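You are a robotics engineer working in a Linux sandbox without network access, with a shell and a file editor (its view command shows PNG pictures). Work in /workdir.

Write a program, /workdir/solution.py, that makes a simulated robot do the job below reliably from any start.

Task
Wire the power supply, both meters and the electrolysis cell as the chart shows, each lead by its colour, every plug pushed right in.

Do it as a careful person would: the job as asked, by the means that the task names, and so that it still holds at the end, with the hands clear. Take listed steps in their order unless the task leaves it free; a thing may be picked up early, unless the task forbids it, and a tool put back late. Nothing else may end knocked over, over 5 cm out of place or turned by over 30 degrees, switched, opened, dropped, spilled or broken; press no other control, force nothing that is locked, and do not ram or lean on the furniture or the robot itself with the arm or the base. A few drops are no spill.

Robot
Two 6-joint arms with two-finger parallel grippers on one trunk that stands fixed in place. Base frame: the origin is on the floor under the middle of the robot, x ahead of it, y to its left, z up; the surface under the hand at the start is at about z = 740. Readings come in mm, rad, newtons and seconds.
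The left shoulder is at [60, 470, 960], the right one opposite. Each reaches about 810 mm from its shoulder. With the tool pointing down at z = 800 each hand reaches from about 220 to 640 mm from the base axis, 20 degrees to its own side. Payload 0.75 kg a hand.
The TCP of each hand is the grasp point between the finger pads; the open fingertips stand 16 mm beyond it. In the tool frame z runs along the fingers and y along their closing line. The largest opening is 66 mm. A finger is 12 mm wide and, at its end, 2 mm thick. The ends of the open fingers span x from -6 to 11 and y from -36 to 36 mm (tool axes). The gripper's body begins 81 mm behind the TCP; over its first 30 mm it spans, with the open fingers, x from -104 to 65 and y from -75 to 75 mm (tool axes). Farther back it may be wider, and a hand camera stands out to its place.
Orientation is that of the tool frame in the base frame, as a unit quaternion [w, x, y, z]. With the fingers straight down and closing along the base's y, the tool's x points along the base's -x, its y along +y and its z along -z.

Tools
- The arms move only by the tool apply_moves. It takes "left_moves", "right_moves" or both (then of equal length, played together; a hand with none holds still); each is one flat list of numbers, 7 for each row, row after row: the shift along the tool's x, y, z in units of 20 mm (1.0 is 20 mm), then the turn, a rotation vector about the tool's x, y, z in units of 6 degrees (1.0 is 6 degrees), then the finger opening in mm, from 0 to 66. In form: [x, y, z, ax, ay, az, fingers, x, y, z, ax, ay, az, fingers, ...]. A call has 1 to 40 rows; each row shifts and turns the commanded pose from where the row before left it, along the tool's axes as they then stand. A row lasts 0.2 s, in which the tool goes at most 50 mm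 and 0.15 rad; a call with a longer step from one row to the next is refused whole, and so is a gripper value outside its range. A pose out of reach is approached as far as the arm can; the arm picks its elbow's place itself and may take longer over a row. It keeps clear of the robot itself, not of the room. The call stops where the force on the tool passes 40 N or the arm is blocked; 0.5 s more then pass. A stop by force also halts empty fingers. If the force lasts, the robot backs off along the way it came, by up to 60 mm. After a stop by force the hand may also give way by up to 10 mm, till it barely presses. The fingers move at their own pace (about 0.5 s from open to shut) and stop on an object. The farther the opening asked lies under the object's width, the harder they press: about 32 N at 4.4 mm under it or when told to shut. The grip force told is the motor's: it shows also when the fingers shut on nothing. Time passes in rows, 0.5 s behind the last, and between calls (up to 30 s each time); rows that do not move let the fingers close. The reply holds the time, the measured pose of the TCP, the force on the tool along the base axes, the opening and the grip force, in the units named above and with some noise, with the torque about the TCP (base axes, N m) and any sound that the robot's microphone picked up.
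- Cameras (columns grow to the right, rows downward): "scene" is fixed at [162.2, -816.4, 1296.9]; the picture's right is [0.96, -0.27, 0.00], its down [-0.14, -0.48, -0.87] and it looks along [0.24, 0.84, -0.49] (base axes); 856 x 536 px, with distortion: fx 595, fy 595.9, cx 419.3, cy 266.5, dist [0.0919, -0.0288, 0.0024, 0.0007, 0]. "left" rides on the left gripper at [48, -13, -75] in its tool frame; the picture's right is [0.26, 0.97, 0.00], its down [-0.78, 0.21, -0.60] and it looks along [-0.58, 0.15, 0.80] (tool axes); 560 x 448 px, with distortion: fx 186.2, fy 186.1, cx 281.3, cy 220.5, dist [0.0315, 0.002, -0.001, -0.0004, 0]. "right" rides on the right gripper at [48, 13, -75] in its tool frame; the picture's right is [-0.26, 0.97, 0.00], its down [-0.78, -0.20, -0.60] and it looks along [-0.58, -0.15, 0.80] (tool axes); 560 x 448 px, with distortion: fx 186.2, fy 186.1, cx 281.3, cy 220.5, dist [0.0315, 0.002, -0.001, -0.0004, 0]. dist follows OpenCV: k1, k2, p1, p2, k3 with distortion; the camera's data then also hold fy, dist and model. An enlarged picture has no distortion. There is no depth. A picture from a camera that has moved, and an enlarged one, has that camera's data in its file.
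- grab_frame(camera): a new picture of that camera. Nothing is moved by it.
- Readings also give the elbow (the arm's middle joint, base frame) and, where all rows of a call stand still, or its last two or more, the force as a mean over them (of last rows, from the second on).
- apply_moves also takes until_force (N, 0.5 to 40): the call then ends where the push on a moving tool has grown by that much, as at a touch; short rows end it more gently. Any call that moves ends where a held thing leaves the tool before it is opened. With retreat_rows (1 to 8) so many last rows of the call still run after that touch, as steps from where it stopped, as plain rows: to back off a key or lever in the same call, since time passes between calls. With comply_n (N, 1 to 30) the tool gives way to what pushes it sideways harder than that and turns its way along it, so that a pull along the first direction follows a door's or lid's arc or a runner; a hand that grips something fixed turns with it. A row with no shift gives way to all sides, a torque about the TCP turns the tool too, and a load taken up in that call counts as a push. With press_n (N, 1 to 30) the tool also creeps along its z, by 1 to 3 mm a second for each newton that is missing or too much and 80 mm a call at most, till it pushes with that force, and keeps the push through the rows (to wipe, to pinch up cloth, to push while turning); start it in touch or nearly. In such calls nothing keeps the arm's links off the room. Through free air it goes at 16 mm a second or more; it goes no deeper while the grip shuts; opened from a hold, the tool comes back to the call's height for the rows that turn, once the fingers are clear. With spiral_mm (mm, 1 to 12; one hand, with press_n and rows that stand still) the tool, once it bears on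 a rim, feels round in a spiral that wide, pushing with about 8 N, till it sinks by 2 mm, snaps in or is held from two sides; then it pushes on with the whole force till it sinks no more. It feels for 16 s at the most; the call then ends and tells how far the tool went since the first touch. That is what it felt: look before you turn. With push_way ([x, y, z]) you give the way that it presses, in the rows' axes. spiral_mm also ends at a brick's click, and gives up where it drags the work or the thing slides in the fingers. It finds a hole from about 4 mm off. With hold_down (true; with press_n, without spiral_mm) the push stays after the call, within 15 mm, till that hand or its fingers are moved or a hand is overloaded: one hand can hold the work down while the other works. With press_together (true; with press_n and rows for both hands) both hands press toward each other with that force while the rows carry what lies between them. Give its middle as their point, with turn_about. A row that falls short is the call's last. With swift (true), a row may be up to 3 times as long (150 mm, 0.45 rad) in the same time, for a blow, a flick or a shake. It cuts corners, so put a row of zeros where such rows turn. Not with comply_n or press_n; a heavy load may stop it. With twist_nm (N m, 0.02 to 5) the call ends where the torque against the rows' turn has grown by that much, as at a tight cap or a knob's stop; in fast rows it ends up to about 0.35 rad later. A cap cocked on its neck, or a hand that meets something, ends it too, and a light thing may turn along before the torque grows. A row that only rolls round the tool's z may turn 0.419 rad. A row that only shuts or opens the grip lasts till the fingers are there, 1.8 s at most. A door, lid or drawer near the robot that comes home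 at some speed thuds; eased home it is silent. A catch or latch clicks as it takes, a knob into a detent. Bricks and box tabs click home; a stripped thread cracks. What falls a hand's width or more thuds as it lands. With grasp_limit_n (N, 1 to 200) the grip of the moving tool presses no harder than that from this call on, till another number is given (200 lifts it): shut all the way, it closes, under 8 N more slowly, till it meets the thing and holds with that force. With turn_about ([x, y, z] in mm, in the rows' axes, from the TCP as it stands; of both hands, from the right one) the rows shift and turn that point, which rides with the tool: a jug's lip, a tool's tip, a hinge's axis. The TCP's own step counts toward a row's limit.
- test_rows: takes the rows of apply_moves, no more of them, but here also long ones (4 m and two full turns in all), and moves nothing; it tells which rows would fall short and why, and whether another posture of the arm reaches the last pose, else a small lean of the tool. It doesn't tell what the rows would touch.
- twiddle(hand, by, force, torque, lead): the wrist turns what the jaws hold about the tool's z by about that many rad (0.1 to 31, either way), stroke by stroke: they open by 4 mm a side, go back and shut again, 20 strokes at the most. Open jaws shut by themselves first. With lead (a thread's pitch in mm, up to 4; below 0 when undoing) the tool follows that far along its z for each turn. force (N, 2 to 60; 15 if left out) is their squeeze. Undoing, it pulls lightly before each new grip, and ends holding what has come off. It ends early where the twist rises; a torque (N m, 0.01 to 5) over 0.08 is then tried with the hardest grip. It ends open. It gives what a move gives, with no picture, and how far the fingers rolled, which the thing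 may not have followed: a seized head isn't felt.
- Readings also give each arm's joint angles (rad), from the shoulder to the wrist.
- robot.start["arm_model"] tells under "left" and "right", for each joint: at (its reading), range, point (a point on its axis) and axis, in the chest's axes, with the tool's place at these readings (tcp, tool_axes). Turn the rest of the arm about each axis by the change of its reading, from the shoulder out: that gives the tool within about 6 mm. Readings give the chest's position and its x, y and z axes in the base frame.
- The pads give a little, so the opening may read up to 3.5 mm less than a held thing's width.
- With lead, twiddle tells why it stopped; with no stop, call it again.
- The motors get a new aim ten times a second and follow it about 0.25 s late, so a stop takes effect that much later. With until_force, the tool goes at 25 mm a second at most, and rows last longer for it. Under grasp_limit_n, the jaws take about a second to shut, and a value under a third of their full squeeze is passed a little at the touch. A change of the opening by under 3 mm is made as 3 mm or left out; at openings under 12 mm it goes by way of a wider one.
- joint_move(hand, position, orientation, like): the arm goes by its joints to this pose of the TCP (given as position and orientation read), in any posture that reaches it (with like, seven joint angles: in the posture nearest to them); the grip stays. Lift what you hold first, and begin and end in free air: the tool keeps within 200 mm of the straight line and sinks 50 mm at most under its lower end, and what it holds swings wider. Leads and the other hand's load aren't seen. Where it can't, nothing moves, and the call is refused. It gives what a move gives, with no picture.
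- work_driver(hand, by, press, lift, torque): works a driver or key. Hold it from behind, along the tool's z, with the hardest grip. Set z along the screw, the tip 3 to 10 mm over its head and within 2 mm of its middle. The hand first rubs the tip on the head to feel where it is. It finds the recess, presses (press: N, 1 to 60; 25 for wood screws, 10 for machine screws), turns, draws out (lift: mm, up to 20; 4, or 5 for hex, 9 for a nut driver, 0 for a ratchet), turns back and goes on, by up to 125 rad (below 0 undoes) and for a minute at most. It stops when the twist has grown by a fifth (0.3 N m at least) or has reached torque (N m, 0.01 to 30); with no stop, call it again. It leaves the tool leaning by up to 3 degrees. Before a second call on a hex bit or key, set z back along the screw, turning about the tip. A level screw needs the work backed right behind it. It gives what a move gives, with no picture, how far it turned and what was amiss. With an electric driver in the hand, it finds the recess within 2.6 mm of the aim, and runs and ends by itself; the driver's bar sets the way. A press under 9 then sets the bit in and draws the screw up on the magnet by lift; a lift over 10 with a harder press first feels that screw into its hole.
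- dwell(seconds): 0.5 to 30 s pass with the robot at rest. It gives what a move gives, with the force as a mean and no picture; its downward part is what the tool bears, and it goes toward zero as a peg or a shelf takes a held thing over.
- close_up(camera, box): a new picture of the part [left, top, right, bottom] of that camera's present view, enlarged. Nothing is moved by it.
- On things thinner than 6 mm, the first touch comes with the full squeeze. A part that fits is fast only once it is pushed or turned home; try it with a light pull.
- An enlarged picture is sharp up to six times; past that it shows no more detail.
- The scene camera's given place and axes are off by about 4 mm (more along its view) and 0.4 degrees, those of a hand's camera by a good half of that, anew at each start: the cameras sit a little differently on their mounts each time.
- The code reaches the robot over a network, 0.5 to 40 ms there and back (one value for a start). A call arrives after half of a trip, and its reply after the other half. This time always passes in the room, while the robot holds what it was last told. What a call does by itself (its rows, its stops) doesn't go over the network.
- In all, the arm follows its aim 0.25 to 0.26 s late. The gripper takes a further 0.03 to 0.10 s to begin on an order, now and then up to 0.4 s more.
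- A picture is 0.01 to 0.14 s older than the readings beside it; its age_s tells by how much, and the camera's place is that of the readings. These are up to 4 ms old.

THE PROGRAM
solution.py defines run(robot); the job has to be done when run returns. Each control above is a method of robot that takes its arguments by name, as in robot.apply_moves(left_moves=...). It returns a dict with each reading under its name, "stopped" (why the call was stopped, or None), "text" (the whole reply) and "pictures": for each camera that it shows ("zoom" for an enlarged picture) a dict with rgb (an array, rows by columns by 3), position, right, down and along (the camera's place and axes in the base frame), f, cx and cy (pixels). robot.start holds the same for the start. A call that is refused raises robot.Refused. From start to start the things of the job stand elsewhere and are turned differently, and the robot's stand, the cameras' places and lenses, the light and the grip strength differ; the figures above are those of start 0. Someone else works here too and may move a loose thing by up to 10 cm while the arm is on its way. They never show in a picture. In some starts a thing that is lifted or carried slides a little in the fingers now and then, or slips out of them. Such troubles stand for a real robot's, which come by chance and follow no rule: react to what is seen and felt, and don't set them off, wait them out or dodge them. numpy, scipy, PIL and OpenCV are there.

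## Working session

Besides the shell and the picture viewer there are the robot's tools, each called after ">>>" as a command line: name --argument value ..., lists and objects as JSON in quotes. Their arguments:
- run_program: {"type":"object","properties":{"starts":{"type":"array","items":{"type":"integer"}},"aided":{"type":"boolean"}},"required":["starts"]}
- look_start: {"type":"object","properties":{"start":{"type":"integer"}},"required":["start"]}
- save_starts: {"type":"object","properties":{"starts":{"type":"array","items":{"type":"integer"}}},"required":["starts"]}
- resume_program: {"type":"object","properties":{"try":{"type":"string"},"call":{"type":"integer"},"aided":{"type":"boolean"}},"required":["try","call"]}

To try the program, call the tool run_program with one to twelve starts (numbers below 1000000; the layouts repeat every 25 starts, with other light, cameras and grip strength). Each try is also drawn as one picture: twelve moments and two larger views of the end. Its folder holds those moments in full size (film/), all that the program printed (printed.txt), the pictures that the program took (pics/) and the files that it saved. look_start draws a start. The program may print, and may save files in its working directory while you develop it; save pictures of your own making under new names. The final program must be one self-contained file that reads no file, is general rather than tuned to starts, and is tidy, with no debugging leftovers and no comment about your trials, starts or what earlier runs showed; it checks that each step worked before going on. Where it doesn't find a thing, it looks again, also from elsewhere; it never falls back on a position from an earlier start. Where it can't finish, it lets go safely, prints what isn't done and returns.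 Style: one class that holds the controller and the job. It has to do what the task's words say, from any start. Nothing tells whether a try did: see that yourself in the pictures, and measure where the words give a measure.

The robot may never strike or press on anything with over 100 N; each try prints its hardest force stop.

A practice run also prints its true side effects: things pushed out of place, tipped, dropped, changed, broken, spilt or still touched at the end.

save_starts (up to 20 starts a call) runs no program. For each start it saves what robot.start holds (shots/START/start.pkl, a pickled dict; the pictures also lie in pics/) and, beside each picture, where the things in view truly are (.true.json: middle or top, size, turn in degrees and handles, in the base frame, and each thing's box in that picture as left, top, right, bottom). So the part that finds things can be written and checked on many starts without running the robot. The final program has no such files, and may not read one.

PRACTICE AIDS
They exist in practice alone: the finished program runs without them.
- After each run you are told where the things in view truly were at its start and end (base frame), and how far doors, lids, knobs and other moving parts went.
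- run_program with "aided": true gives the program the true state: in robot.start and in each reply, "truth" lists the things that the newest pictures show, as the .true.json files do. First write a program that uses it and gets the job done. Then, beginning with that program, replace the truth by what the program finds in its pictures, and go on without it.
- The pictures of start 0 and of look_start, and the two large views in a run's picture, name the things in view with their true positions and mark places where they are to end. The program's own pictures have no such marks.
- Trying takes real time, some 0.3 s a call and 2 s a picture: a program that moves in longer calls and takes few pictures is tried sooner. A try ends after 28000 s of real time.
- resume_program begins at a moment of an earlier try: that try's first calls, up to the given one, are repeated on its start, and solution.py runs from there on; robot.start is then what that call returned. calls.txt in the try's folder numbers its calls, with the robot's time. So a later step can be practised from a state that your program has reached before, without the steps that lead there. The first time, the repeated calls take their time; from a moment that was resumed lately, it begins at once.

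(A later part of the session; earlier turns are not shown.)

```bash
cd /workdir && sed -n 420,800p sol.py
```

```text
    lies = LIES[:1 if not close else 2 if colour == "black" else None]
    step, view = 1.5, uncrossed(view, colour)
    grid = np.meshgrid(np.arange(low[0], high[0], step), np.arange(low[1], high[1], step))
    points = np.stack([*grid, np.full(grid[0].shape, PLUG_Z)], -1)
    plane = sample(np.where(hidden, np.float32(np.nan), likeness(view.log, colour)),
                   project(view, points))
    shown = np.isfinite(plane)
    if shown.mean() < 0.02:
        return []
    plane[~shown] = np.median(plane[shown])
    headings, scores = np.arange(15) * np.pi / 15, []
    for heading in headings:
        means = band_means(plane, step, heading, 13, (3, -3, 11, -11))
        scores.append(np.minimum(*means[:2]) - (means[2] + means[3]) / 2)
    score, found = np.max(scores, 0) * shown, []
    tops = zip(*np.nonzero((score > 0.15) & (score == maximum_filter(score, 9))))
    for top in sorted(tops, key=lambda top: -score[top])[:6]:
        heading = headings[np.argmax([layer[top] for layer in scores])]
        for back, (dip, raised) in product((0, np.pi), lies):
            sight = view.position - points[top]
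            middle = points[top] + raised * sight / sight[2]
            start = middle, np.cos(dip) * level(heading + back) - np.sin(dip) * UP
            for _ in range(2):
                contrast, start = best_start(view, colour, start, np.arange(-12, 16, 1.5),
                                             np.arange(-3, 3.1, 1), np.arange(-15, 16, 5))
                if contrast < 0.3:
                    break
            if contrast > (0.45 if close else 0.38):
                doubt = np.array([5, 5, 3 if close else 0.3, 0.3, 0.08 if dip else 0.01])
                plug, share = fit_plug(view, colour, start, doubt)
                if share > 0.3 and colour_of(view, plug) == colour:
                    painted = np.nanmean(sample(view.painted, plug_pixels(view, plug, PLUG_BODY)))
                    found.append((share * contrast * (0.3 + 0.7 * cord_contrast(view, colour, plug))
                                  * min(1, 1.4 - 1.35 * painted) * (0.75 + 0.25 * plug[1] @ likely)
                                  * (0.8 if dip else 1), plug))
    return distinct(found)


def hangs(plug):
    """Whether a plug's cord lifts its tail off the table."""
    return plug[1][2] < -0.1


def coincide(plug, other):
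    return np.linalg.norm(axes_along(other[1]) @ (plug[0] - other[0]) / [32, 19, 20]) < 1


def distinct(sightings):
    """The best of each group of sightings that show the same plug, best first."""
    kept = []
    for quality, plug in sorted(sightings, key=lambda sighting: -sighting[0]):
        if not any(coincide(plug, other) for _, other in kept):
            kept.append((quality, plug))
    return kept


def pooled(sightings):
    """The plugs seen from several places; sightings that agree back each other."""
    return distinct([(0.5 * quality + 0.5 * sum(backing for backing, other in sightings
                                                if coincide(plug, other) and plug[1] @ other[1] > 0.9), plug)
                     for quality, plug in sightings])


def lead_between(plugs, length):
    """Points 4 mm apart on a lead as it is likely to lie between its two plugs."""
    t = np.linspace(0, 1, 41)[:, None]
    bulge = 3 * (length / 300) ** 2                      # a long cord lies in a squarer loop
    weights = np.hstack([(1 - t) ** 3, bulge * t * (1 - t) ** 2, bulge * t ** 2 * (1 - t), t ** 3])
    for reach in np.arange(10, length, 8):
        corners = [plugs[end][0] - (TIP + back) * plugs[end][1]
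                   for end, back in ((0, 0), (0, reach), (1, reach), (1, 0))]
        cord = weights @ corners / weights.sum(1, keepdims=True)
        if np.linalg.norm(np.diff(cord, axis=0), axis=1).sum() > length:
            break
    line = np.vstack([plugs[0][0] + TIP * plugs[0][1], cord, plugs[1][0] + TIP * plugs[1][1]])
    run = np.r_[0, np.cumsum(np.linalg.norm(np.diff(line, axis=0), axis=1))]
    return np.array([np.interp(np.arange(0, run[-1], 4), run, column) for column in line.T]).T


def cover(plug, points):
    """About how many mm of the lead through these points run over a plug that lies on the table."""
    along, aside, _ = ((points - plug[0]) @ axes_along(plug[1]).T).T
    return 4 * np.sum(np.exp(-(aside / 16) ** 2 - ((along + 5) / 30) ** 4))


class Wiring:
    """Controls the two arms and does the job."""

    def __init__(self, robot):
        self.robot, self.reading = robot, robot.start
        # The filter's state: (x, y, heading) of each device's face, then each hand's error.
        self.slots = {name: slice(3 * index, 3 * index + 3) for index, name in enumerate(DEVICES)}
        self.state = np.zeros(32)
        self.doubt = np.diag(np.r_[np.zeros(12), HAND_DOUBT, HAND_DOUBT] ** 2)
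        self.located = set()
        self.arms = [self.make_arm("left", 1, slice(12, 22)), self.make_arm("right", -1, slice(22, 32))]
        self.loose = {colour: [] for colour in CHART}
        self.ghosts = {colour: [] for colour in CHART}   # where a closer look showed no plug
        self.fresh = set()                   # the leads seen since anything was last handled
        self.setbacks = Counter()            # failed tries in a row at each socket's plug
        self.relays = Counter()              # how often each socket's plug has been laid aside
        self.snags = Counter()               # how often a cord has come up with it
        self.plugged = set()                 # the sockets that have their plugs
        self.home = set()                    # the sockets whose plugs are right in
        self.snapped = False

    # ---------------------------------------------------------------- arms

    def make_arm(self, name, side, slot):
        start = self.robot.start
        model, camera = start["arm_model"][name], start["pictures"][name]
        chest, turn = np.array(start["chest position"]), np.array(start["chest axes"])
        home = np.array(model["at"])[JOINTS]
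        position, axes = self.read_pose(name)
        arm = Record(
            name=name, side=side, slot=slot, home=home, joints=home, grip=WIDE, travelled=0.0,
            limits=np.array(model["range"])[JOINTS], axes=unit(np.array(model["axis"])[JOINTS] @ turn),
            points=chest + np.array(model["point"])[JOINTS] @ turn, tool=(position, axes),
            command=(position, axes), slack=SLACK.copy(), bias=np.zeros(3), way=np.zeros(6),
            held=None, taken=None, nearer=0.0, snagged=False, parked=False, pad=PAD, holds=[])
        arm.camera = self.mounted(arm, camera)
        return arm

    def read_pose(self, name):
        real, *vector = unit(np.array(self.reading[name + "_orientation"]))
        size = np.linalg.norm(vector)
        return (np.array(self.reading[name + "_position"], float),
                rotation(np.array(vector) / size * 2 * np.arctan2(size, real)))

    def pose(self, arm):
        return corrected(*forward(arm, arm.joints), self.state[arm.slot])

    def joints_for(self, arm, pose, seed=None):
        return inverse(arm, pose, arm.home if seed is None else seed, self.state[arm.slot])

    def strain(self, arm, *poses):
        """How awkward the poses are for the arm; infinite where it can't take one of them."""
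        worst = 0.0
        for pose in poses:
            joints = self.joints_for(arm, pose)
            if joints is None or self.collides(pose):
                return np.inf
            if room(arm, joints) < 0.06 or joints[2] < 0.33 or joints[4] < 0.14 or abs(joints[3]) > 1.8:
                return np.inf
            worst = max(worst, 3 * (0.4 - joints[4]), 2 * (0.7 - joints[2]), 4 * (0.2 - room(arm, joints)))
        return worst

    def collides(self, pose, margin=4.0):
        points = pose[0] + HAND_POINTS @ pose[1].T
        for name in self.located:
            origin, axes = self.face(name)
            behind, left, height = ((points - origin) @ axes.T).T
            for front, back, half, top in DEVICES[name].solids:
                if np.any((behind > front - margin) & (behind < back + margin)
                          & (np.abs(left) < half + margin) & (height < top + margin)):
                    return True
        return False

    def play(self, arm, commands, **options):
        """Sends the arm through the commanded poses. Tells whether it ran to the end."""
        rows, last = [], arm.command
        for command in commands:
            for pose in poses_between(last, command, 48, 0.14):
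                rows.append((pose, [*(last[1].T @ (pose[0] - last[0]) / 20),
                                    *(np.degrees(turn_of(last[1].T @ pose[1])) / 6), arm.grip]))
                last = pose
        arm.parked = False
        for first in range(0, len(rows), 40):
            batch = rows[first:first + 40]
            before = self.read_pose(arm.name)
            numbers = [float(number) for _, row in batch for number in row]
            self.reading = self.robot.apply_moves(**{arm.name + "_moves": numbers}, **options)
            self.snapped |= "snap" in self.reading["text"]
            now = self.read_pose(arm.name)
            read = np.array(self.reading[arm.name + "_joint angles"])[JOINTS]
            joints = inverse(arm, now, read)
            arm.joints = read if joints is None else joints
            arm.travelled += (np.linalg.norm(now[0] - before[0])
                              + 200 * np.linalg.norm(turn_of(now[1] @ before[1].T)))
            if self.reading["stopped"] or "out of reach" in self.reading["text"]:
                arm.command = now
                return False
            arm.command = batch[-1][0]
        return True

    @staticmethod
    def aim(arm, joints, way):
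        """The command that holds joints there which have been turning that way."""
        position, axes, _ = forward(arm, joints + way * arm.slack - SAG)
        return position + arm.bias, axes

    def move(self, arm, *goals, step=35.0, free=True, **options):
        """Takes the hand to the goals in straight lines, leading each joint by its friction."""
        joints, start, commands = arm.joints, self.pose(arm), []
        for goal in goals:
            for pose in poses_between(start, goal, step, 0.11):
                before, joints = joints, self.joints_for(arm, pose, joints)
                if joints is None:
                    raise Trouble(f"the {arm.name} arm can't get there")
                arm.way = np.sign(joints - before) * (np.abs(joints - before) > 5e-4)
                if not commands:
                    commands.append(self.aim(arm, before, arm.way))
                commands.append(self.aim(arm, joints, arm.way))
            start = goal
        if not self.play(arm, commands + commands[-1:] * 3, **options):
            raise Trouble(f"the {arm.name} arm was stopped")
        if free:
            arm.bias += 0.4 * np.clip(start[0] - self.pose(arm)[0], -8, 8)
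            arm.slack[:3] += 0.12 * np.clip(arm.way * (joints - arm.joints), -0.01, 0.01)[:3]
            arm.slack = np.clip(arm.slack, 0.4 * SLACK, 2.5 * SLACK)

    def nudge(self, arm, shift):
        """Shifts the command a little, and across the slack of any joint that has to turn back."""
        jacobian = forward(arm, arm.joints)[2]
        turns = np.linalg.lstsq(jacobian, np.r_[shift, 0, 0, 0], rcond=None)[0]
        way = np.where(np.abs(turns) > 1e-3, np.sign(turns), arm.way)
        across = jacobian[:3, :3] @ (0.7 * (way - arm.way) * arm.slack)[:3]
        arm.way = way
        if not self.play(arm, [(arm.command[0] + shift + across, arm.command[1])]):
            raise Trouble(f"the {arm.name} arm was stopped")

    def slide(self, arm, point, target, direction, step, give):
        """Leads a point of the hand in small steps along a line to the target.

        Gives 0 when it is there, or else how far the command has run on after something held it up.
        """
        def way_left():
            position, axes = self.pose(arm)
            return target - position - axes @ point

        def load():
            return -direction @ self.reading[arm.name + "_ft_force"]

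        behind, lightest = 0.0, load()
        while behind < give and load() < lightest + TOUCH:
            left, lightest = way_left() @ direction, min(lightest, load())
            if left < 1:
                return 0.0
            aside = 0.7 * (way_left() - left * direction)
            ahead = min(step, left + 0.5)
            self.nudge(arm, ahead * direction + aside / max(1, np.linalg.norm(aside) / (0.6 * ahead)))
            behind = max(0.0, behind + 0.85 * ahead - (left - way_left() @ direction))
        return max(behind, 0.5)

    def travel(self, arm, goal, near=30.0):
        """Takes the hand to a pose by a way above the leads and in front of the devices."""
        for other in self.arms:
            if other is not arm and not other.parked:
                self.park(other)
        self.move(arm, *self.detour(arm, goal, near), goal)

    def detour(self, arm, goal, near=30.0):
        """The corners of a way to the goal that is clear of the devices and of the joints' ends."""
        start = self.pose(arm)
        low, high = sorted((start[0][1], goal[0][1]))
        faces = [self.face(name)[0] for name in self.located]
        front = min([x for x, y, _ in faces if low - 140 < y < high + 140], default=np.inf) - 75
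        ways = [[(np.array([min(x, front), y, max(z, TABLE + height)]), axes)
                 for (x, y, z), axes in (start, goal)] for height in (85, 140, 190)]
        upright = (np.array([330, np.clip((low + high) / 2, -420, 420), TABLE + 170]), hand_axes(15))
        ways += [[first, upright, last] for first, last in ways]
        if np.linalg.norm((goal[0] - start[0])[:2]) < near:
            ways.insert(0, [start])
        clear = []
        for way in ways:
            poses = [pose for leg in zip(way, way[1:] + [goal]) for pose in poses_between(*leg, 20, 0.15)]
            if not any(self.collides(pose, 0) for pose in poses):
                clear.append([pose for pose in way if pose is not start])
                if self.can_follow(arm, poses):
                    return clear[-1]
        if not clear:
            raise Trouble("a device is in the hand's way")
        return clear[0]

    def can_follow(self, arm, poses):
        joints = arm.joints
        for pose in poses:
            joints = self.joints_for(arm, pose, joints)
            if joints is None or room(arm, joints) < 0.03:
                return False
        return True

    def park(self, arm):
        goal = np.array([300, 380 * arm.side, TABLE + 240]), hand_axes(10)
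        self.move(arm, *self.detour(arm, goal), goal, step=45)
        arm.parked = True

    def set_grip(self, arm, opening, **options):
        arm.grip = opening
        self.play(arm, [arm.command] * 3, **options)

    def width(self, arm):
        return self.reading[arm.name + "_gripper_width"]

    # ---------------------------------------------------------------- seeing

    def mounted(self, arm, picture):
        """A picture's camera in the tool's axes."""
        position, axes = self.read_pose(arm.name)
        frame = np.array([picture[key] for key in ("right", "down", "along")]).T
        return Record(position=axes.T @ (picture["position"] - position),
                      axes=rotation(turn_of(axes.T @ frame)),
                      focus=np.array([picture["f"], picture.get("fy", picture["f"])]),
                      centre=np.array([picture["cx"], picture["cy"]]), size=picture["rgb"].shape[1::-1])

    @staticmethod
    def placed(camera, pose):
        view = Record(**vars(camera))
        view.position, view.axes = pose[0] + pose[1] @ camera.position, pose[1] @ camera.axes
        view.mount = camera
        return view

    def photo(self, arm, box):
        picture = self.robot.close_up(camera=arm.name, box=[int(edge) for edge in box])["pictures"]["zoom"]
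        camera = self.mounted(arm, picture)
        camera.rgb = cv2.GaussianBlur(picture["rgb"].astype(np.float32), (0, 0), 0.9)
        camera.log = np.log(camera.rgb + 10)
        return self.placed(camera, self.pose(arm))

    def look_at(self, arm, points, margin):
        """An enlarged picture that shows the points and a margin round them."""
        view = self.placed(arm.camera, self.pose(arm))
        corners = np.array(points)[:, None] + margin * np.vstack([np.eye(3), -np.eye(3)])
        pixels, size = project(view, corners.reshape(-1, 3)), np.array(view.size)
        half = size / 2 * np.clip((np.ptp(pixels, axis=0) / size).max(), 1 / 6, 0.8)
        middle = np.clip((pixels.min(0) + pixels.max(0)) / 2, half, size - half)
        return self.photo(arm, np.r_[middle - half, middle + half])

    # ---------------------------------------------------------------- devices

    def face(self, name, state=None):
        """The foot of a device's face, and its axes: inward, left, up."""
        x, y, heading = (self.state if state is None else state)[self.slots[name]]
        return np.array([x, y, TABLE]), axes_along(level(heading))

    def socket(self, socket, state=None):
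        origin, axes = self.face(socket[0], state)
        offset = DEVICES[socket[0]].sockets[socket[1]][0]
        return origin + offset * axes[1] + (SOCKET_Z - TABLE) * UP, axes[0]

    def plug_at(self, socket, depth):
        """A plug on a socket's axis with its pin that deep in."""
        mouth, inward = self.socket(socket)
        return mouth + (depth - TIP) * inward, inward

    def loosen(self, name, *spread):
        slot = self.slots[name]
        self.doubt[slot, slot] += np.diag(np.square(spread))

    def absorb(self, arm, discs):
        """Updates the devices' places and the hand's error by the discs seen from this pose."""
        fading = np.ones(len(self.state))
        fading[arm.slot] = np.exp(-(arm.travelled + 15) / 400 * (HAND_DRIFT / HAND_DOUBT) ** 2)
        arm.travelled = 0.0
        self.doubt *= np.outer(fading, fading)
        self.doubt[arm.slot, arm.slot] += np.diag((1 - fading[arm.slot] ** 2) * HAND_DOUBT ** 2)
        reading, sights = forward(arm, arm.joints), []
        for socket, disc in discs.items():
            sight = (disc.place - disc.view.position) @ disc.view.axes
            distance, ray = np.linalg.norm(sight), unit(sight)
            spread = np.array([0.009 / disc.share, 0.0012, 0.0012]) * distance
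            across = unit(np.cross(ray, [0, 1, 0]))
            sights.append((socket, disc.view.mount, sight,
                           np.array([ray, across, np.cross(ray, across)]) / spread[:, None]))

        def misses(state):
            position, axes = corrected(*reading, state[arm.slot])
            blur = state[arm.slot][-1] / 200
            return np.concatenate([
                weight @ (((self.socket(socket, state)[0] - position) @ axes - mount.position)
                          @ mount.axes - sight * (1 - blur * np.linalg.norm(sight)))
                for socket, mount, sight, weight in sights])

        state = self.state
        for round_ in range(5):
            miss = misses(state)
            slope = np.array([misses(state + step) - miss for step in np.eye(len(state)) * 1e-5]).T / 1e-5
            noise = np.diag(1 + (miss / 3) ** 2 * (round_ > 1))
            gain = self.doubt @ slope.T @ np.linalg.inv(slope @ self.doubt @ slope.T + noise)
            state = self.state + gain @ (slope @ (state - self.state) - miss)
        self.state = state
```

```bash
cd /workdir && sed -n 800,1170p sol.py
```

```text
        self.state = state
        self.doubt -= gain @ slope @ self.doubt
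        self.doubt = (self.doubt + self.doubt.T) / 2

    def survey_from(self, arm, y, heading, depth):
        self.travel(arm, (np.array([depth - 205, y, TABLE + 185]), hand_axes(38, heading)))
        width, height = arm.camera.size
        discs = []
        for left in (0, width / 4, width / 2):
            view = self.photo(arm, [left, 0, left + width / 2, height / 2 + 20])
            origin = np.array([depth, y, SOCKET_Z])
            for disc in find_discs(view, origin, np.array([0, 1.0, 0]), (380, 60),
                                   (7.5, 8.4, 9.5, 10.7, 12), 0.6 if self.plugged else 0.8):
                if all(np.linalg.norm(disc.centre - other.centre) > DISC for other in discs):
                    discs.append(disc)
        named = name_discs(discs, self.face("cell")[0][1] if "cell" in self.located else np.nan)
        for name in {name for name, _ in named}:
            middle = np.mean([disc.place for socket, disc in named.items() if socket[0] == name], 0)
            slot = self.slots[name]
            if name not in self.located or np.linalg.norm(middle[:2] - self.state[slot][:2]) > 25:
                self.state[slot] = middle[0], middle[1], 0
                self.doubt[slot] = self.doubt[:, slot] = 0
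                self.loosen(name, 100, 100, 0.15)
                self.located.add(name)
        if named:
            self.absorb(arm, named)
        return {name for name, _ in named}

    def front(self):
        """How far ahead the row of devices stands."""
        return np.median([self.face(name)[0][0] for name in self.located] or [520])

    def survey(self):
        """Finds the devices, and with them what each hand's readings are off by."""
        for arm in self.arms:
            for y, heading in ((10, -0.1), (120, -0.25), (230, 0.25)):
                self.survey_from(arm, y * arm.side, heading * arm.side, self.front())
        for name, y in (("cell", -70), ("supply", 300), ("ammeter", 110), ("voltmeter", -270)):
            if name not in self.located:
                self.locate(name, y)

    def locate(self, name, near):
        """Looks for a device from one place after another."""
        for back, aside in product((0, 50, -40), (0, 80, -80, 160, -160)):
            y = np.clip(near + aside, -420, 420)
            arm = self.arms[int(y < 0)]
            if name in self.survey_from(arm, y, -0.2 * arm.side, self.front() - back):
                return
        raise Trouble(f"the {name} isn't to be seen")

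    def sight_sockets(self, arm, sockets, reach, least=1):
        """Looks at sockets of one device where they are expected. Gives their discs, if enough show."""
        view = self.look_at(arm, [self.socket(socket)[0] for socket in sockets], reach + 14)
        side, seen = self.face(sockets[0][0])[1][1], {}
        radii = (8.8, DISC, 10.2) if reach > 10 else (DISC,)
        for socket in sockets:
            mouth = self.socket(socket)[0]
            red, best = DEVICES[socket[0]].sockets[socket[1]][1], 0.0
            for disc in find_discs(view, mouth, side, (reach, reach), radii, 0.34):
                merit = disc.share - 0.02 * abs((disc.centre - mouth) @ side)
                if (merit > max(best, 0.3) and (reach <= 10 or suits(disc, red))
                        and np.linalg.norm(disc.place - disc.centre) < 1.3 * reach + 5):
                    seen[socket], best = disc, merit
        if len(seen) < least:
            return {}
        self.absorb(arm, seen)
        return seen

    def sight_device(self, arm, socket):
        """Looks from above at a socket and its neighbours, to learn just how their device stands."""
        name, index = socket
        sockets = [(name, other) for other in range(len(DEVICES[name].sockets)) if abs(other - index) < 2]
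        for attempt in range(3):
            mouth, inward = self.socket(socket)
            middle = (mouth + self.socket((name, index ^ 1))[0]) / 2
            poses = []
            for tilt, turn in product((30, 22), (0, -0.35, -0.7)):
                axes = hand_axes(tilt, heading_of(inward) + turn * arm.side)
                poses.append((middle - axes @ ([48, 0, -75] + 205 * unit(np.array([-0.3, 0, 1]))), axes))
            self.travel(arm, min(poses, key=lambda pose: min(self.strain(arm, pose), 9) // 0.5))
            discs = self.sight_sockets(arm, sockets, 17, least=2)
            if discs:
                return discs
            self.loosen(name, 30, 30, 0.15)
            self.locate(name, mouth[1] + 40 * attempt * arm.side)
        raise Trouble(f"the sockets of the {name} aren't to be seen")

    # ---------------------------------------------------------------- loose plugs

    def hidden(self, view):
        """The pixels that show the fingers, a device or a plug that is in."""
        mask = np.zeros(view.size[::-1], np.uint8)
        solids = []
        for name in self.located:
            origin, axes = self.face(name)
            solids += [origin + np.array(list(product((front - 2, back), (-half - 3, half + 3), (0, top)))) @ axes
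                       for front, back, half, top in DEVICES[name].solids]
        for socket in self.plugged:
            middle, inward = self.plug_at(socket, PIN)
            solids.append(middle + PLUG_SURFACE * [1, 1.3, 1.3] @ axes_along(inward))
        for solid in solids:
            if ((solid - view.position) @ view.axes[:, 2]).min() > 10:
                cv2.fillConvexPoly(mask, cv2.convexHull(project(view, solid).astype(np.int32)), 1)
        rows, columns = np.indices(mask.shape)
        rays = np.dstack([(np.dstack([columns, rows]) - view.centre) / view.focus,
                          np.ones(mask.shape)]) @ view.mount.axes.T
        return (mask > 0) | (rays[..., 0] < -0.45 * rays[..., 2])

    def overview(self, x, y, colour):
        """Looks down on the table round a place. Gives the sightings of plugs of that colour."""
        arm = self.arms[int(y < 0)]
        self.travel(arm, (np.array([x - 80, y, TABLE + 230]), hand_axes(15)))
        view = self.look_at(arm, [[x + dx, y + dy, PLUG_Z] for dx, dy in product((-110, 110), (-150, 150))], 10)
        low, high = np.clip([[x - 130, y - 170], [x + 130, y + 170]], *WORKSPACE)
        return [(quality * 0.3 ** sum(np.linalg.norm(plug[0] - ghost) < 20 for ghost in self.ghosts[colour]), plug)
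                for quality, plug in find_plugs(view, colour, low, high, self.hidden(view))]

    def unwired(self, colour):
        return [socket for socket in CHART[colour] if socket not in self.plugged]

    def search(self, colour):
        """Looks for as many loose plugs of a colour as there are open sockets for them."""
        mouths = [self.socket(socket)[0] for socket in self.unwired(colour)]
        likely = [plug[0][1] for plug in self.loose[colour]] or [mouth[1] for mouth in mouths]
        if np.ptp(likely) < 180:
            likely = [np.mean(likely)]
        others = sorted(range(-400, 501, 150), key=lambda y: min(abs(y - near) for near in likely))
        sightings, self.loose[colour] = [], []
        for back, y in [*product([105], likely + others), *product([170], others)]:
            sightings += self.overview(self.front() - back, y, colour)
            best = pooled(sightings)[:len(mouths)]
            if sum(quality > SURE for quality, _ in best) == len(mouths):
                break
        if not best:
            raise Trouble(f"no loose {colour} plug is to be seen")
        self.loose[colour] = [plug for quality, plug in best if quality > min(SURE, 0.3 * best[0][0])]
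        self.fresh.add(colour)

    def replace(self, colour, plug, plugs):
        self.loose[colour] = [other for other in self.loose[colour] if other is not plug] + plugs

    def sight_loose(self, arm, colour, plug, grasp):
        """Looks closely at a plug from above its grasp. Gives it, and whether a cord lies along it."""
        arm.grip = OPEN
        for _ in range(4):
            self.travel(arm, self.grasp_pose(plug, grasp, arm.pad, back=12, above=38))
            corners = np.array(list(product((-52, 32), (-35, 35), [0])))
            view = self.look_at(arm, plug[0] + corners @ axes_along(plug[1]), 3)
            found = find_plugs(view, colour, plug[0] - 50, plug[0] + 50, self.hidden(view), plug[1])
            found = [(quality, other) for quality, other in found if other[0][2] < PLUG_Z + 15]
            if not found:
                self.fresh.discard(colour)
                self.ghosts[colour].append(plug[0])
                raise Trouble(f"the {colour} plug isn't where it was")
            before, plug = plug, min((other for quality, other in found if quality > 0.35 * found[0][0]),
                                     key=lambda other: np.linalg.norm(other[0] - plug[0]))
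            self.replace(colour, before, [plug])
            if not np.isfinite(self.strain(arm, self.grasp_pose(plug, grasp))):
                raise Trouble(f"the {colour} plug can't be taken as planned")
            if np.linalg.norm(plug[0] - before[0]) < 12 and plug[1] @ before[1] > 0.98:
                break
        return plug, overlain(view, colour, plug) > 1.05

    # ---------------------------------------------------------------- planning

    @staticmethod
    def grasp_pose(plug, grasp, pad=PAD, back=0.0, above=0.0):
        heading = heading_of(plug[1]) + np.radians(grasp.turn)
        tilt = grasp.tilt + np.degrees(np.arcsin(plug[1][2])) * np.cos(np.radians(grasp.turn))
        axes = rotation(level(heading) * np.radians(grasp.roll)) @ hand_axes(tilt, heading)
        handle = plug[0] + (HANDLE + grasp.forward) * plug[1]
        return handle - back * level(heading) + above * UP - axes @ pad, axes

    @staticmethod
    def carrying(held, plug, roll=0.0):
        """The hand's pose that brings a plug, held so in the tool's axes, to the given place."""
        left = unit(np.array([0, 1, 0]) - held[1][1] * held[1])
        in_hand = np.array([held[1], left, np.cross(held[1], left)])
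        axes = rotation(-plug[1] * np.radians(roll)) @ axes_along(plug[1]).T @ in_hand
        return plug[0] - axes @ held[0], axes

    @staticmethod
    def held_at(tilt):
        direction = hand_axes(tilt)[0]
        return PAD - HANDLE * direction, direction

    def plan_roll(self, arm, tilt, socket):
        """The cost and the roll about the plug with which the arm reaches a socket best."""
        held, options = self.held_at(tilt), []
        for roll in np.array([0, 10, 20, 30, 40]) * arm.side:
            poses = [self.carrying(held, self.plug_at(socket, depth), roll) for depth in (-40, PIN)]
            beyond = self.joints_for(arm, self.carrying(held, self.plug_at(socket, PIN + 18), roll))
            if beyond is not None and beyond[2] > 0.3 and beyond[1] < arm.limits[1, 1] - 0.04:
                options.append((self.strain(arm, *poses) + abs(roll) / 40, roll))
                if options[-1][0] <= (abs(roll) + 10) / 40:
                    break
        return min(options, default=(np.inf, 0))

    def grasp_strain(self, arm, plug, grasp):
        """How awkward it is to take a plug so, to look at it before and to draw it back after."""
        position, axes = self.grasp_pose(plug, grasp)
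        fingers = position + (FINGER_POINTS @ axes.T)[:, None] + np.outer([0, 10, 20, 30], UP)
        for socket in self.plugged:
            middle, inward = self.plug_at(socket, PIN)
            along, aside, above = np.moveaxis((fingers - middle) @ axes_along(inward).T, -1, 0)
            if np.any((along > -TIP - 4) & (np.hypot(aside, above) < 9)):
                return np.inf
        drawn = plug[0] - 28 * plug[1], plug[1]
        return self.strain(arm, self.grasp_pose(plug, grasp), self.grasp_pose(plug, grasp, PAD, 12, 38),
                           self.grasp_pose(drawn, grasp, above=10))

    def plan(self, plug, socket):
        """The arm, grasp and roll that serve to take a plug and to push it in, or None."""
        options = []
        for arm, tilt in product(self.arms, TILTS):
            cost = self.grasp_strain(arm, plug, Grasp(tilt)) + abs(tilt - 27) / 40
            if np.isfinite(cost):
                further, roll = self.plan_roll(arm, tilt, socket)
                if np.isfinite(further):
                    options.append((cost + further, arm, Grasp(tilt), roll))
        return min(options, key=lambda option: option[0])[1:] if options else None

    def pairs(self):
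        """The loose plug that is meant for each open socket, so that no lead gets twisted."""
        pairs = {}
        for colour, plugs in self.loose.items():
            sockets = self.unwired(colour)
            if len(plugs) == 1:
                sockets.sort(key=lambda socket: np.linalg.norm(self.socket(socket)[0] - plugs[0][0]))
            pairs.update(zip(sockets, sorted(plugs, key=lambda plug: -plug[0][1])))
        return pairs

    def ends(self, colour, waiting):
        """A lead's two plugs when all but the waiting ones are in their sockets."""
        return [waiting.get(socket) or self.plug_at(socket, PIN) for socket in CHART[colour]]

    def in_way(self, socket, colour, waiting):
        """The points of a lead that could lie over the plug for a socket."""
        points = lead_between(self.ends(colour, waiting), CORD_LENGTHS[colour])
        if socket in CHART[colour]:
            return points[:-45] if CHART[colour].index(socket) else points[45:]
        return points

    def next_socket(self):
        """The first socket of the order that covers loose plugs least and drags them least."""
        pairs = self.pairs()

        def waiting(left):
            return {socket: pairs[socket] for socket in left}

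        @lru_cache(None)
        def covered(socket, colour, left):
            return cover(pairs[socket], self.in_way(socket, colour, waiting(left))) ** 2 / 30

        @lru_cache(None)
        def span(colour, left):
            return self.ends(colour, waiting(left))[0][0][1] - self.ends(colour, waiting(left))[1][0][1]

        @lru_cache(None)
        def cost_from(socket, left):
            own, rest = COLOURS[socket], left - {socket}
            lying = {colour: left.intersection(CHART[colour]) for colour in CHART}
            cost = sum(covered(socket, colour, lying[colour]) * (0.3 if len(lying[colour]) == 2 else 1)
                       for colour in CHART)
            if len(lying[own]) == 2:
                before, after = span(own, lying[own]), span(own, lying[own] - {socket})
                cost += 0.15 * abs(after - before - 30) + 0.5 * max(0, 50 - after)
                cost += sum(covered(other, own, lying[own]) for other in left - lying[own])
            return cost + min((cost_from(other, rest) for other in rest), default=0)

        return min(pairs, key=lambda socket: ((self.setbacks[socket] + self.relays[socket]) // 4,
                                              cost_from(socket, frozenset(pairs))))

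    def grasps(self, plug, forward):
        """The arms and grasps that can take a plug from the table, the plainest first."""
        options = product((25, 12, 38, 0, 48, 60)[:5 + hangs(plug)], (0, -25, 25, -42, 42), (0, 180), (0, -16, 16))
        arms = sorted(self.arms, key=lambda arm: -arm.side * plug[0][1])
        for tilt, skew, turn, roll in sorted(options, key=lambda option: np.abs(
                np.subtract(option, (25, 0, 0, 0))) @ (0.5, 1, 0.1, 2.5)):
            for arm in arms:
                grasp = Grasp(tilt, turn + skew, roll, forward)
                if np.isfinite(self.grasp_strain(arm, plug, grasp)):
                    yield arm, grasp

    def cords(self, socket, waiting):
        return np.vstack([self.in_way(socket, colour, waiting) for colour in CHART])

    def spots(self, plug, socket, toll):
        """Places to lay the plug for a socket at, the clearest first; each mm there costs the toll."""
        mouth = self.socket(socket)[0]
        now, later = self.cords(socket, self.pairs()), self.cords(socket, {})
        backs = 90, 110, 130, 160, np.clip(mouth[0] - plug[0][0] + 20, 70, 190)
        asides = np.r_[np.arange(-90, 91, 15), np.linspace(0, mouth[1] - plug[0][1], 7)]
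        spots = [np.array([mouth[0] - back, plug[0][1] + aside, PLUG_Z])
                 for back, aside in product(backs, asides) if abs(aside) >= 30]
        return sorted(spots, key=lambda spot: (
            cover((spot, level(0)), now) + 0.6 * cover((spot, level(0)), later)
            + toll * np.linalg.norm(spot - plug[0]) + 0.05 * abs(spot - mouth)[1]))

    def plan_relay(self, plug, socket, ways, tangled):
        """One of the ways (arm, grasp) to take a plug, and a place and grasp for laying it down.

        From there the plug can be wired, or else it is at least nearer to its socket. A tangled
        plug goes only a short way, as it may drag a cord along.
        """
        heading, spots = heading_of(plug[1]), self.spots(plug, socket, 0.8 if tangled else 0.15)
        ahead = level(heading - np.clip(heading, -1.6, 1.6))
        good = (spot for spot in spots if tangled or all(
            self.plan((spot + [0, aside, 0], level(0)), socket) for aside in (-15, 15)))
        nearer = sorted(spots, key=lambda spot: abs(spot - self.socket(socket)[0])[1])
        for spot in chain(good, nearer) if ways else ():
            for arm, grasp in ways:
                laying = Grasp(min(grasp.tilt, 42), 180 * (grasp.turn > 90), 0, grasp.forward)
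                if np.isfinite(self.grasp_strain(arm, (spot, ahead), laying)):
                    return arm, grasp, (spot, ahead), laying
        raise Trouble("a plug lies where no hand can take it")

    # ---------------------------------------------------------------- handling

    def take(self, arm, colour, plug, grasp):
        """Picks a plug up from the table."""
        def pose(back=0.0, above=0.0):
            return self.grasp_pose(plug, grasp, arm.pad, back, above)

        def lower(above, give):
            position, axes = pose(above=above)
            return self.slide(arm, arm.pad, position + axes @ arm.pad, -UP, 3.0, give)

        self.fresh.clear()
        # The fingers come from behind nearly shut, so that they part any cords that hang over the plug.
        unsure = 0.0 if arm.holds else 5.0
        low, high = sorted((0.0, PLUG_Z - plug[0][2]))
        high, low = high + unsure, -4 if hangs(plug) else low - 10
        arm.grip = AJAR
        self.move(arm, pose(22, high + 30), pose(22, high + 19), pose(0, high + 18), step=7)
        skew = abs(np.tan(np.radians(grasp.turn)))
        for opening in (NARROW + unsure + 3 * (colour == "black"), OPEN + 6):
            self.set_grip(arm, opening + 17 * skew)
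            pressed = lower(high + 4, 8) or lower(low, 2.6)
            if (self.pose(arm)[0] - pose()[0])[2] < high + 6 + abs(grasp.roll) / 4:
                break
            self.move(arm, pose(above=high + 20), step=4, free=False)
        else:
            raise Trouble(f"something is in the fingers' way at the {colour} plug")
        self.play(arm, [(arm.command[0] + pressed * UP, arm.command[1])])
        self.shut(arm)
        if not 8.5 < self.width(arm) < 12.5:
            raise Trouble("the fingers didn't close on the plug alone")
        position, axes = self.pose(arm)
        direction = unit(np.cross(axes[:, 1], axes_along(plug[1])[2]))
        direction = axes.T @ direction * np.sign(direction @ plug[1])
        arm.held = arm.pad - (HANDLE + grasp.forward) * direction, direction
        arm.taken, arm.nearer = (position, axes), NEARER
        self.move(arm, *[(position + above * UP - back * plug[1], axes)
                         for back, above in ((0, 6), (25, 10), (32, 28))], step=10)
        if self.sight_held(arm, colour) and grasp == Grasp(grasp.tilt) and not hangs(plug):
            middle, direction = arm.held
            arm.holds.append(middle + (PAD - middle) @ direction * direction)
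            arm.pad = PAD + np.clip(np.median(arm.holds, 0) - PAD, -6, 6)

    def shut(self, arm):
        self.set_grip(arm, SHUT, grasp_limit_n=15)
        self.set_grip(arm, SHUT, grasp_limit_n=200)

    def check_held(self, arm):
        if self.width(arm) < 7:
            raise Trouble("the plug slipped out of the fingers")

    def draw_nearer(self, arm, share):
        """Takes the held plug to be nearer to the hand's camera by a share of its distance."""
        middle, direction = arm.held
```

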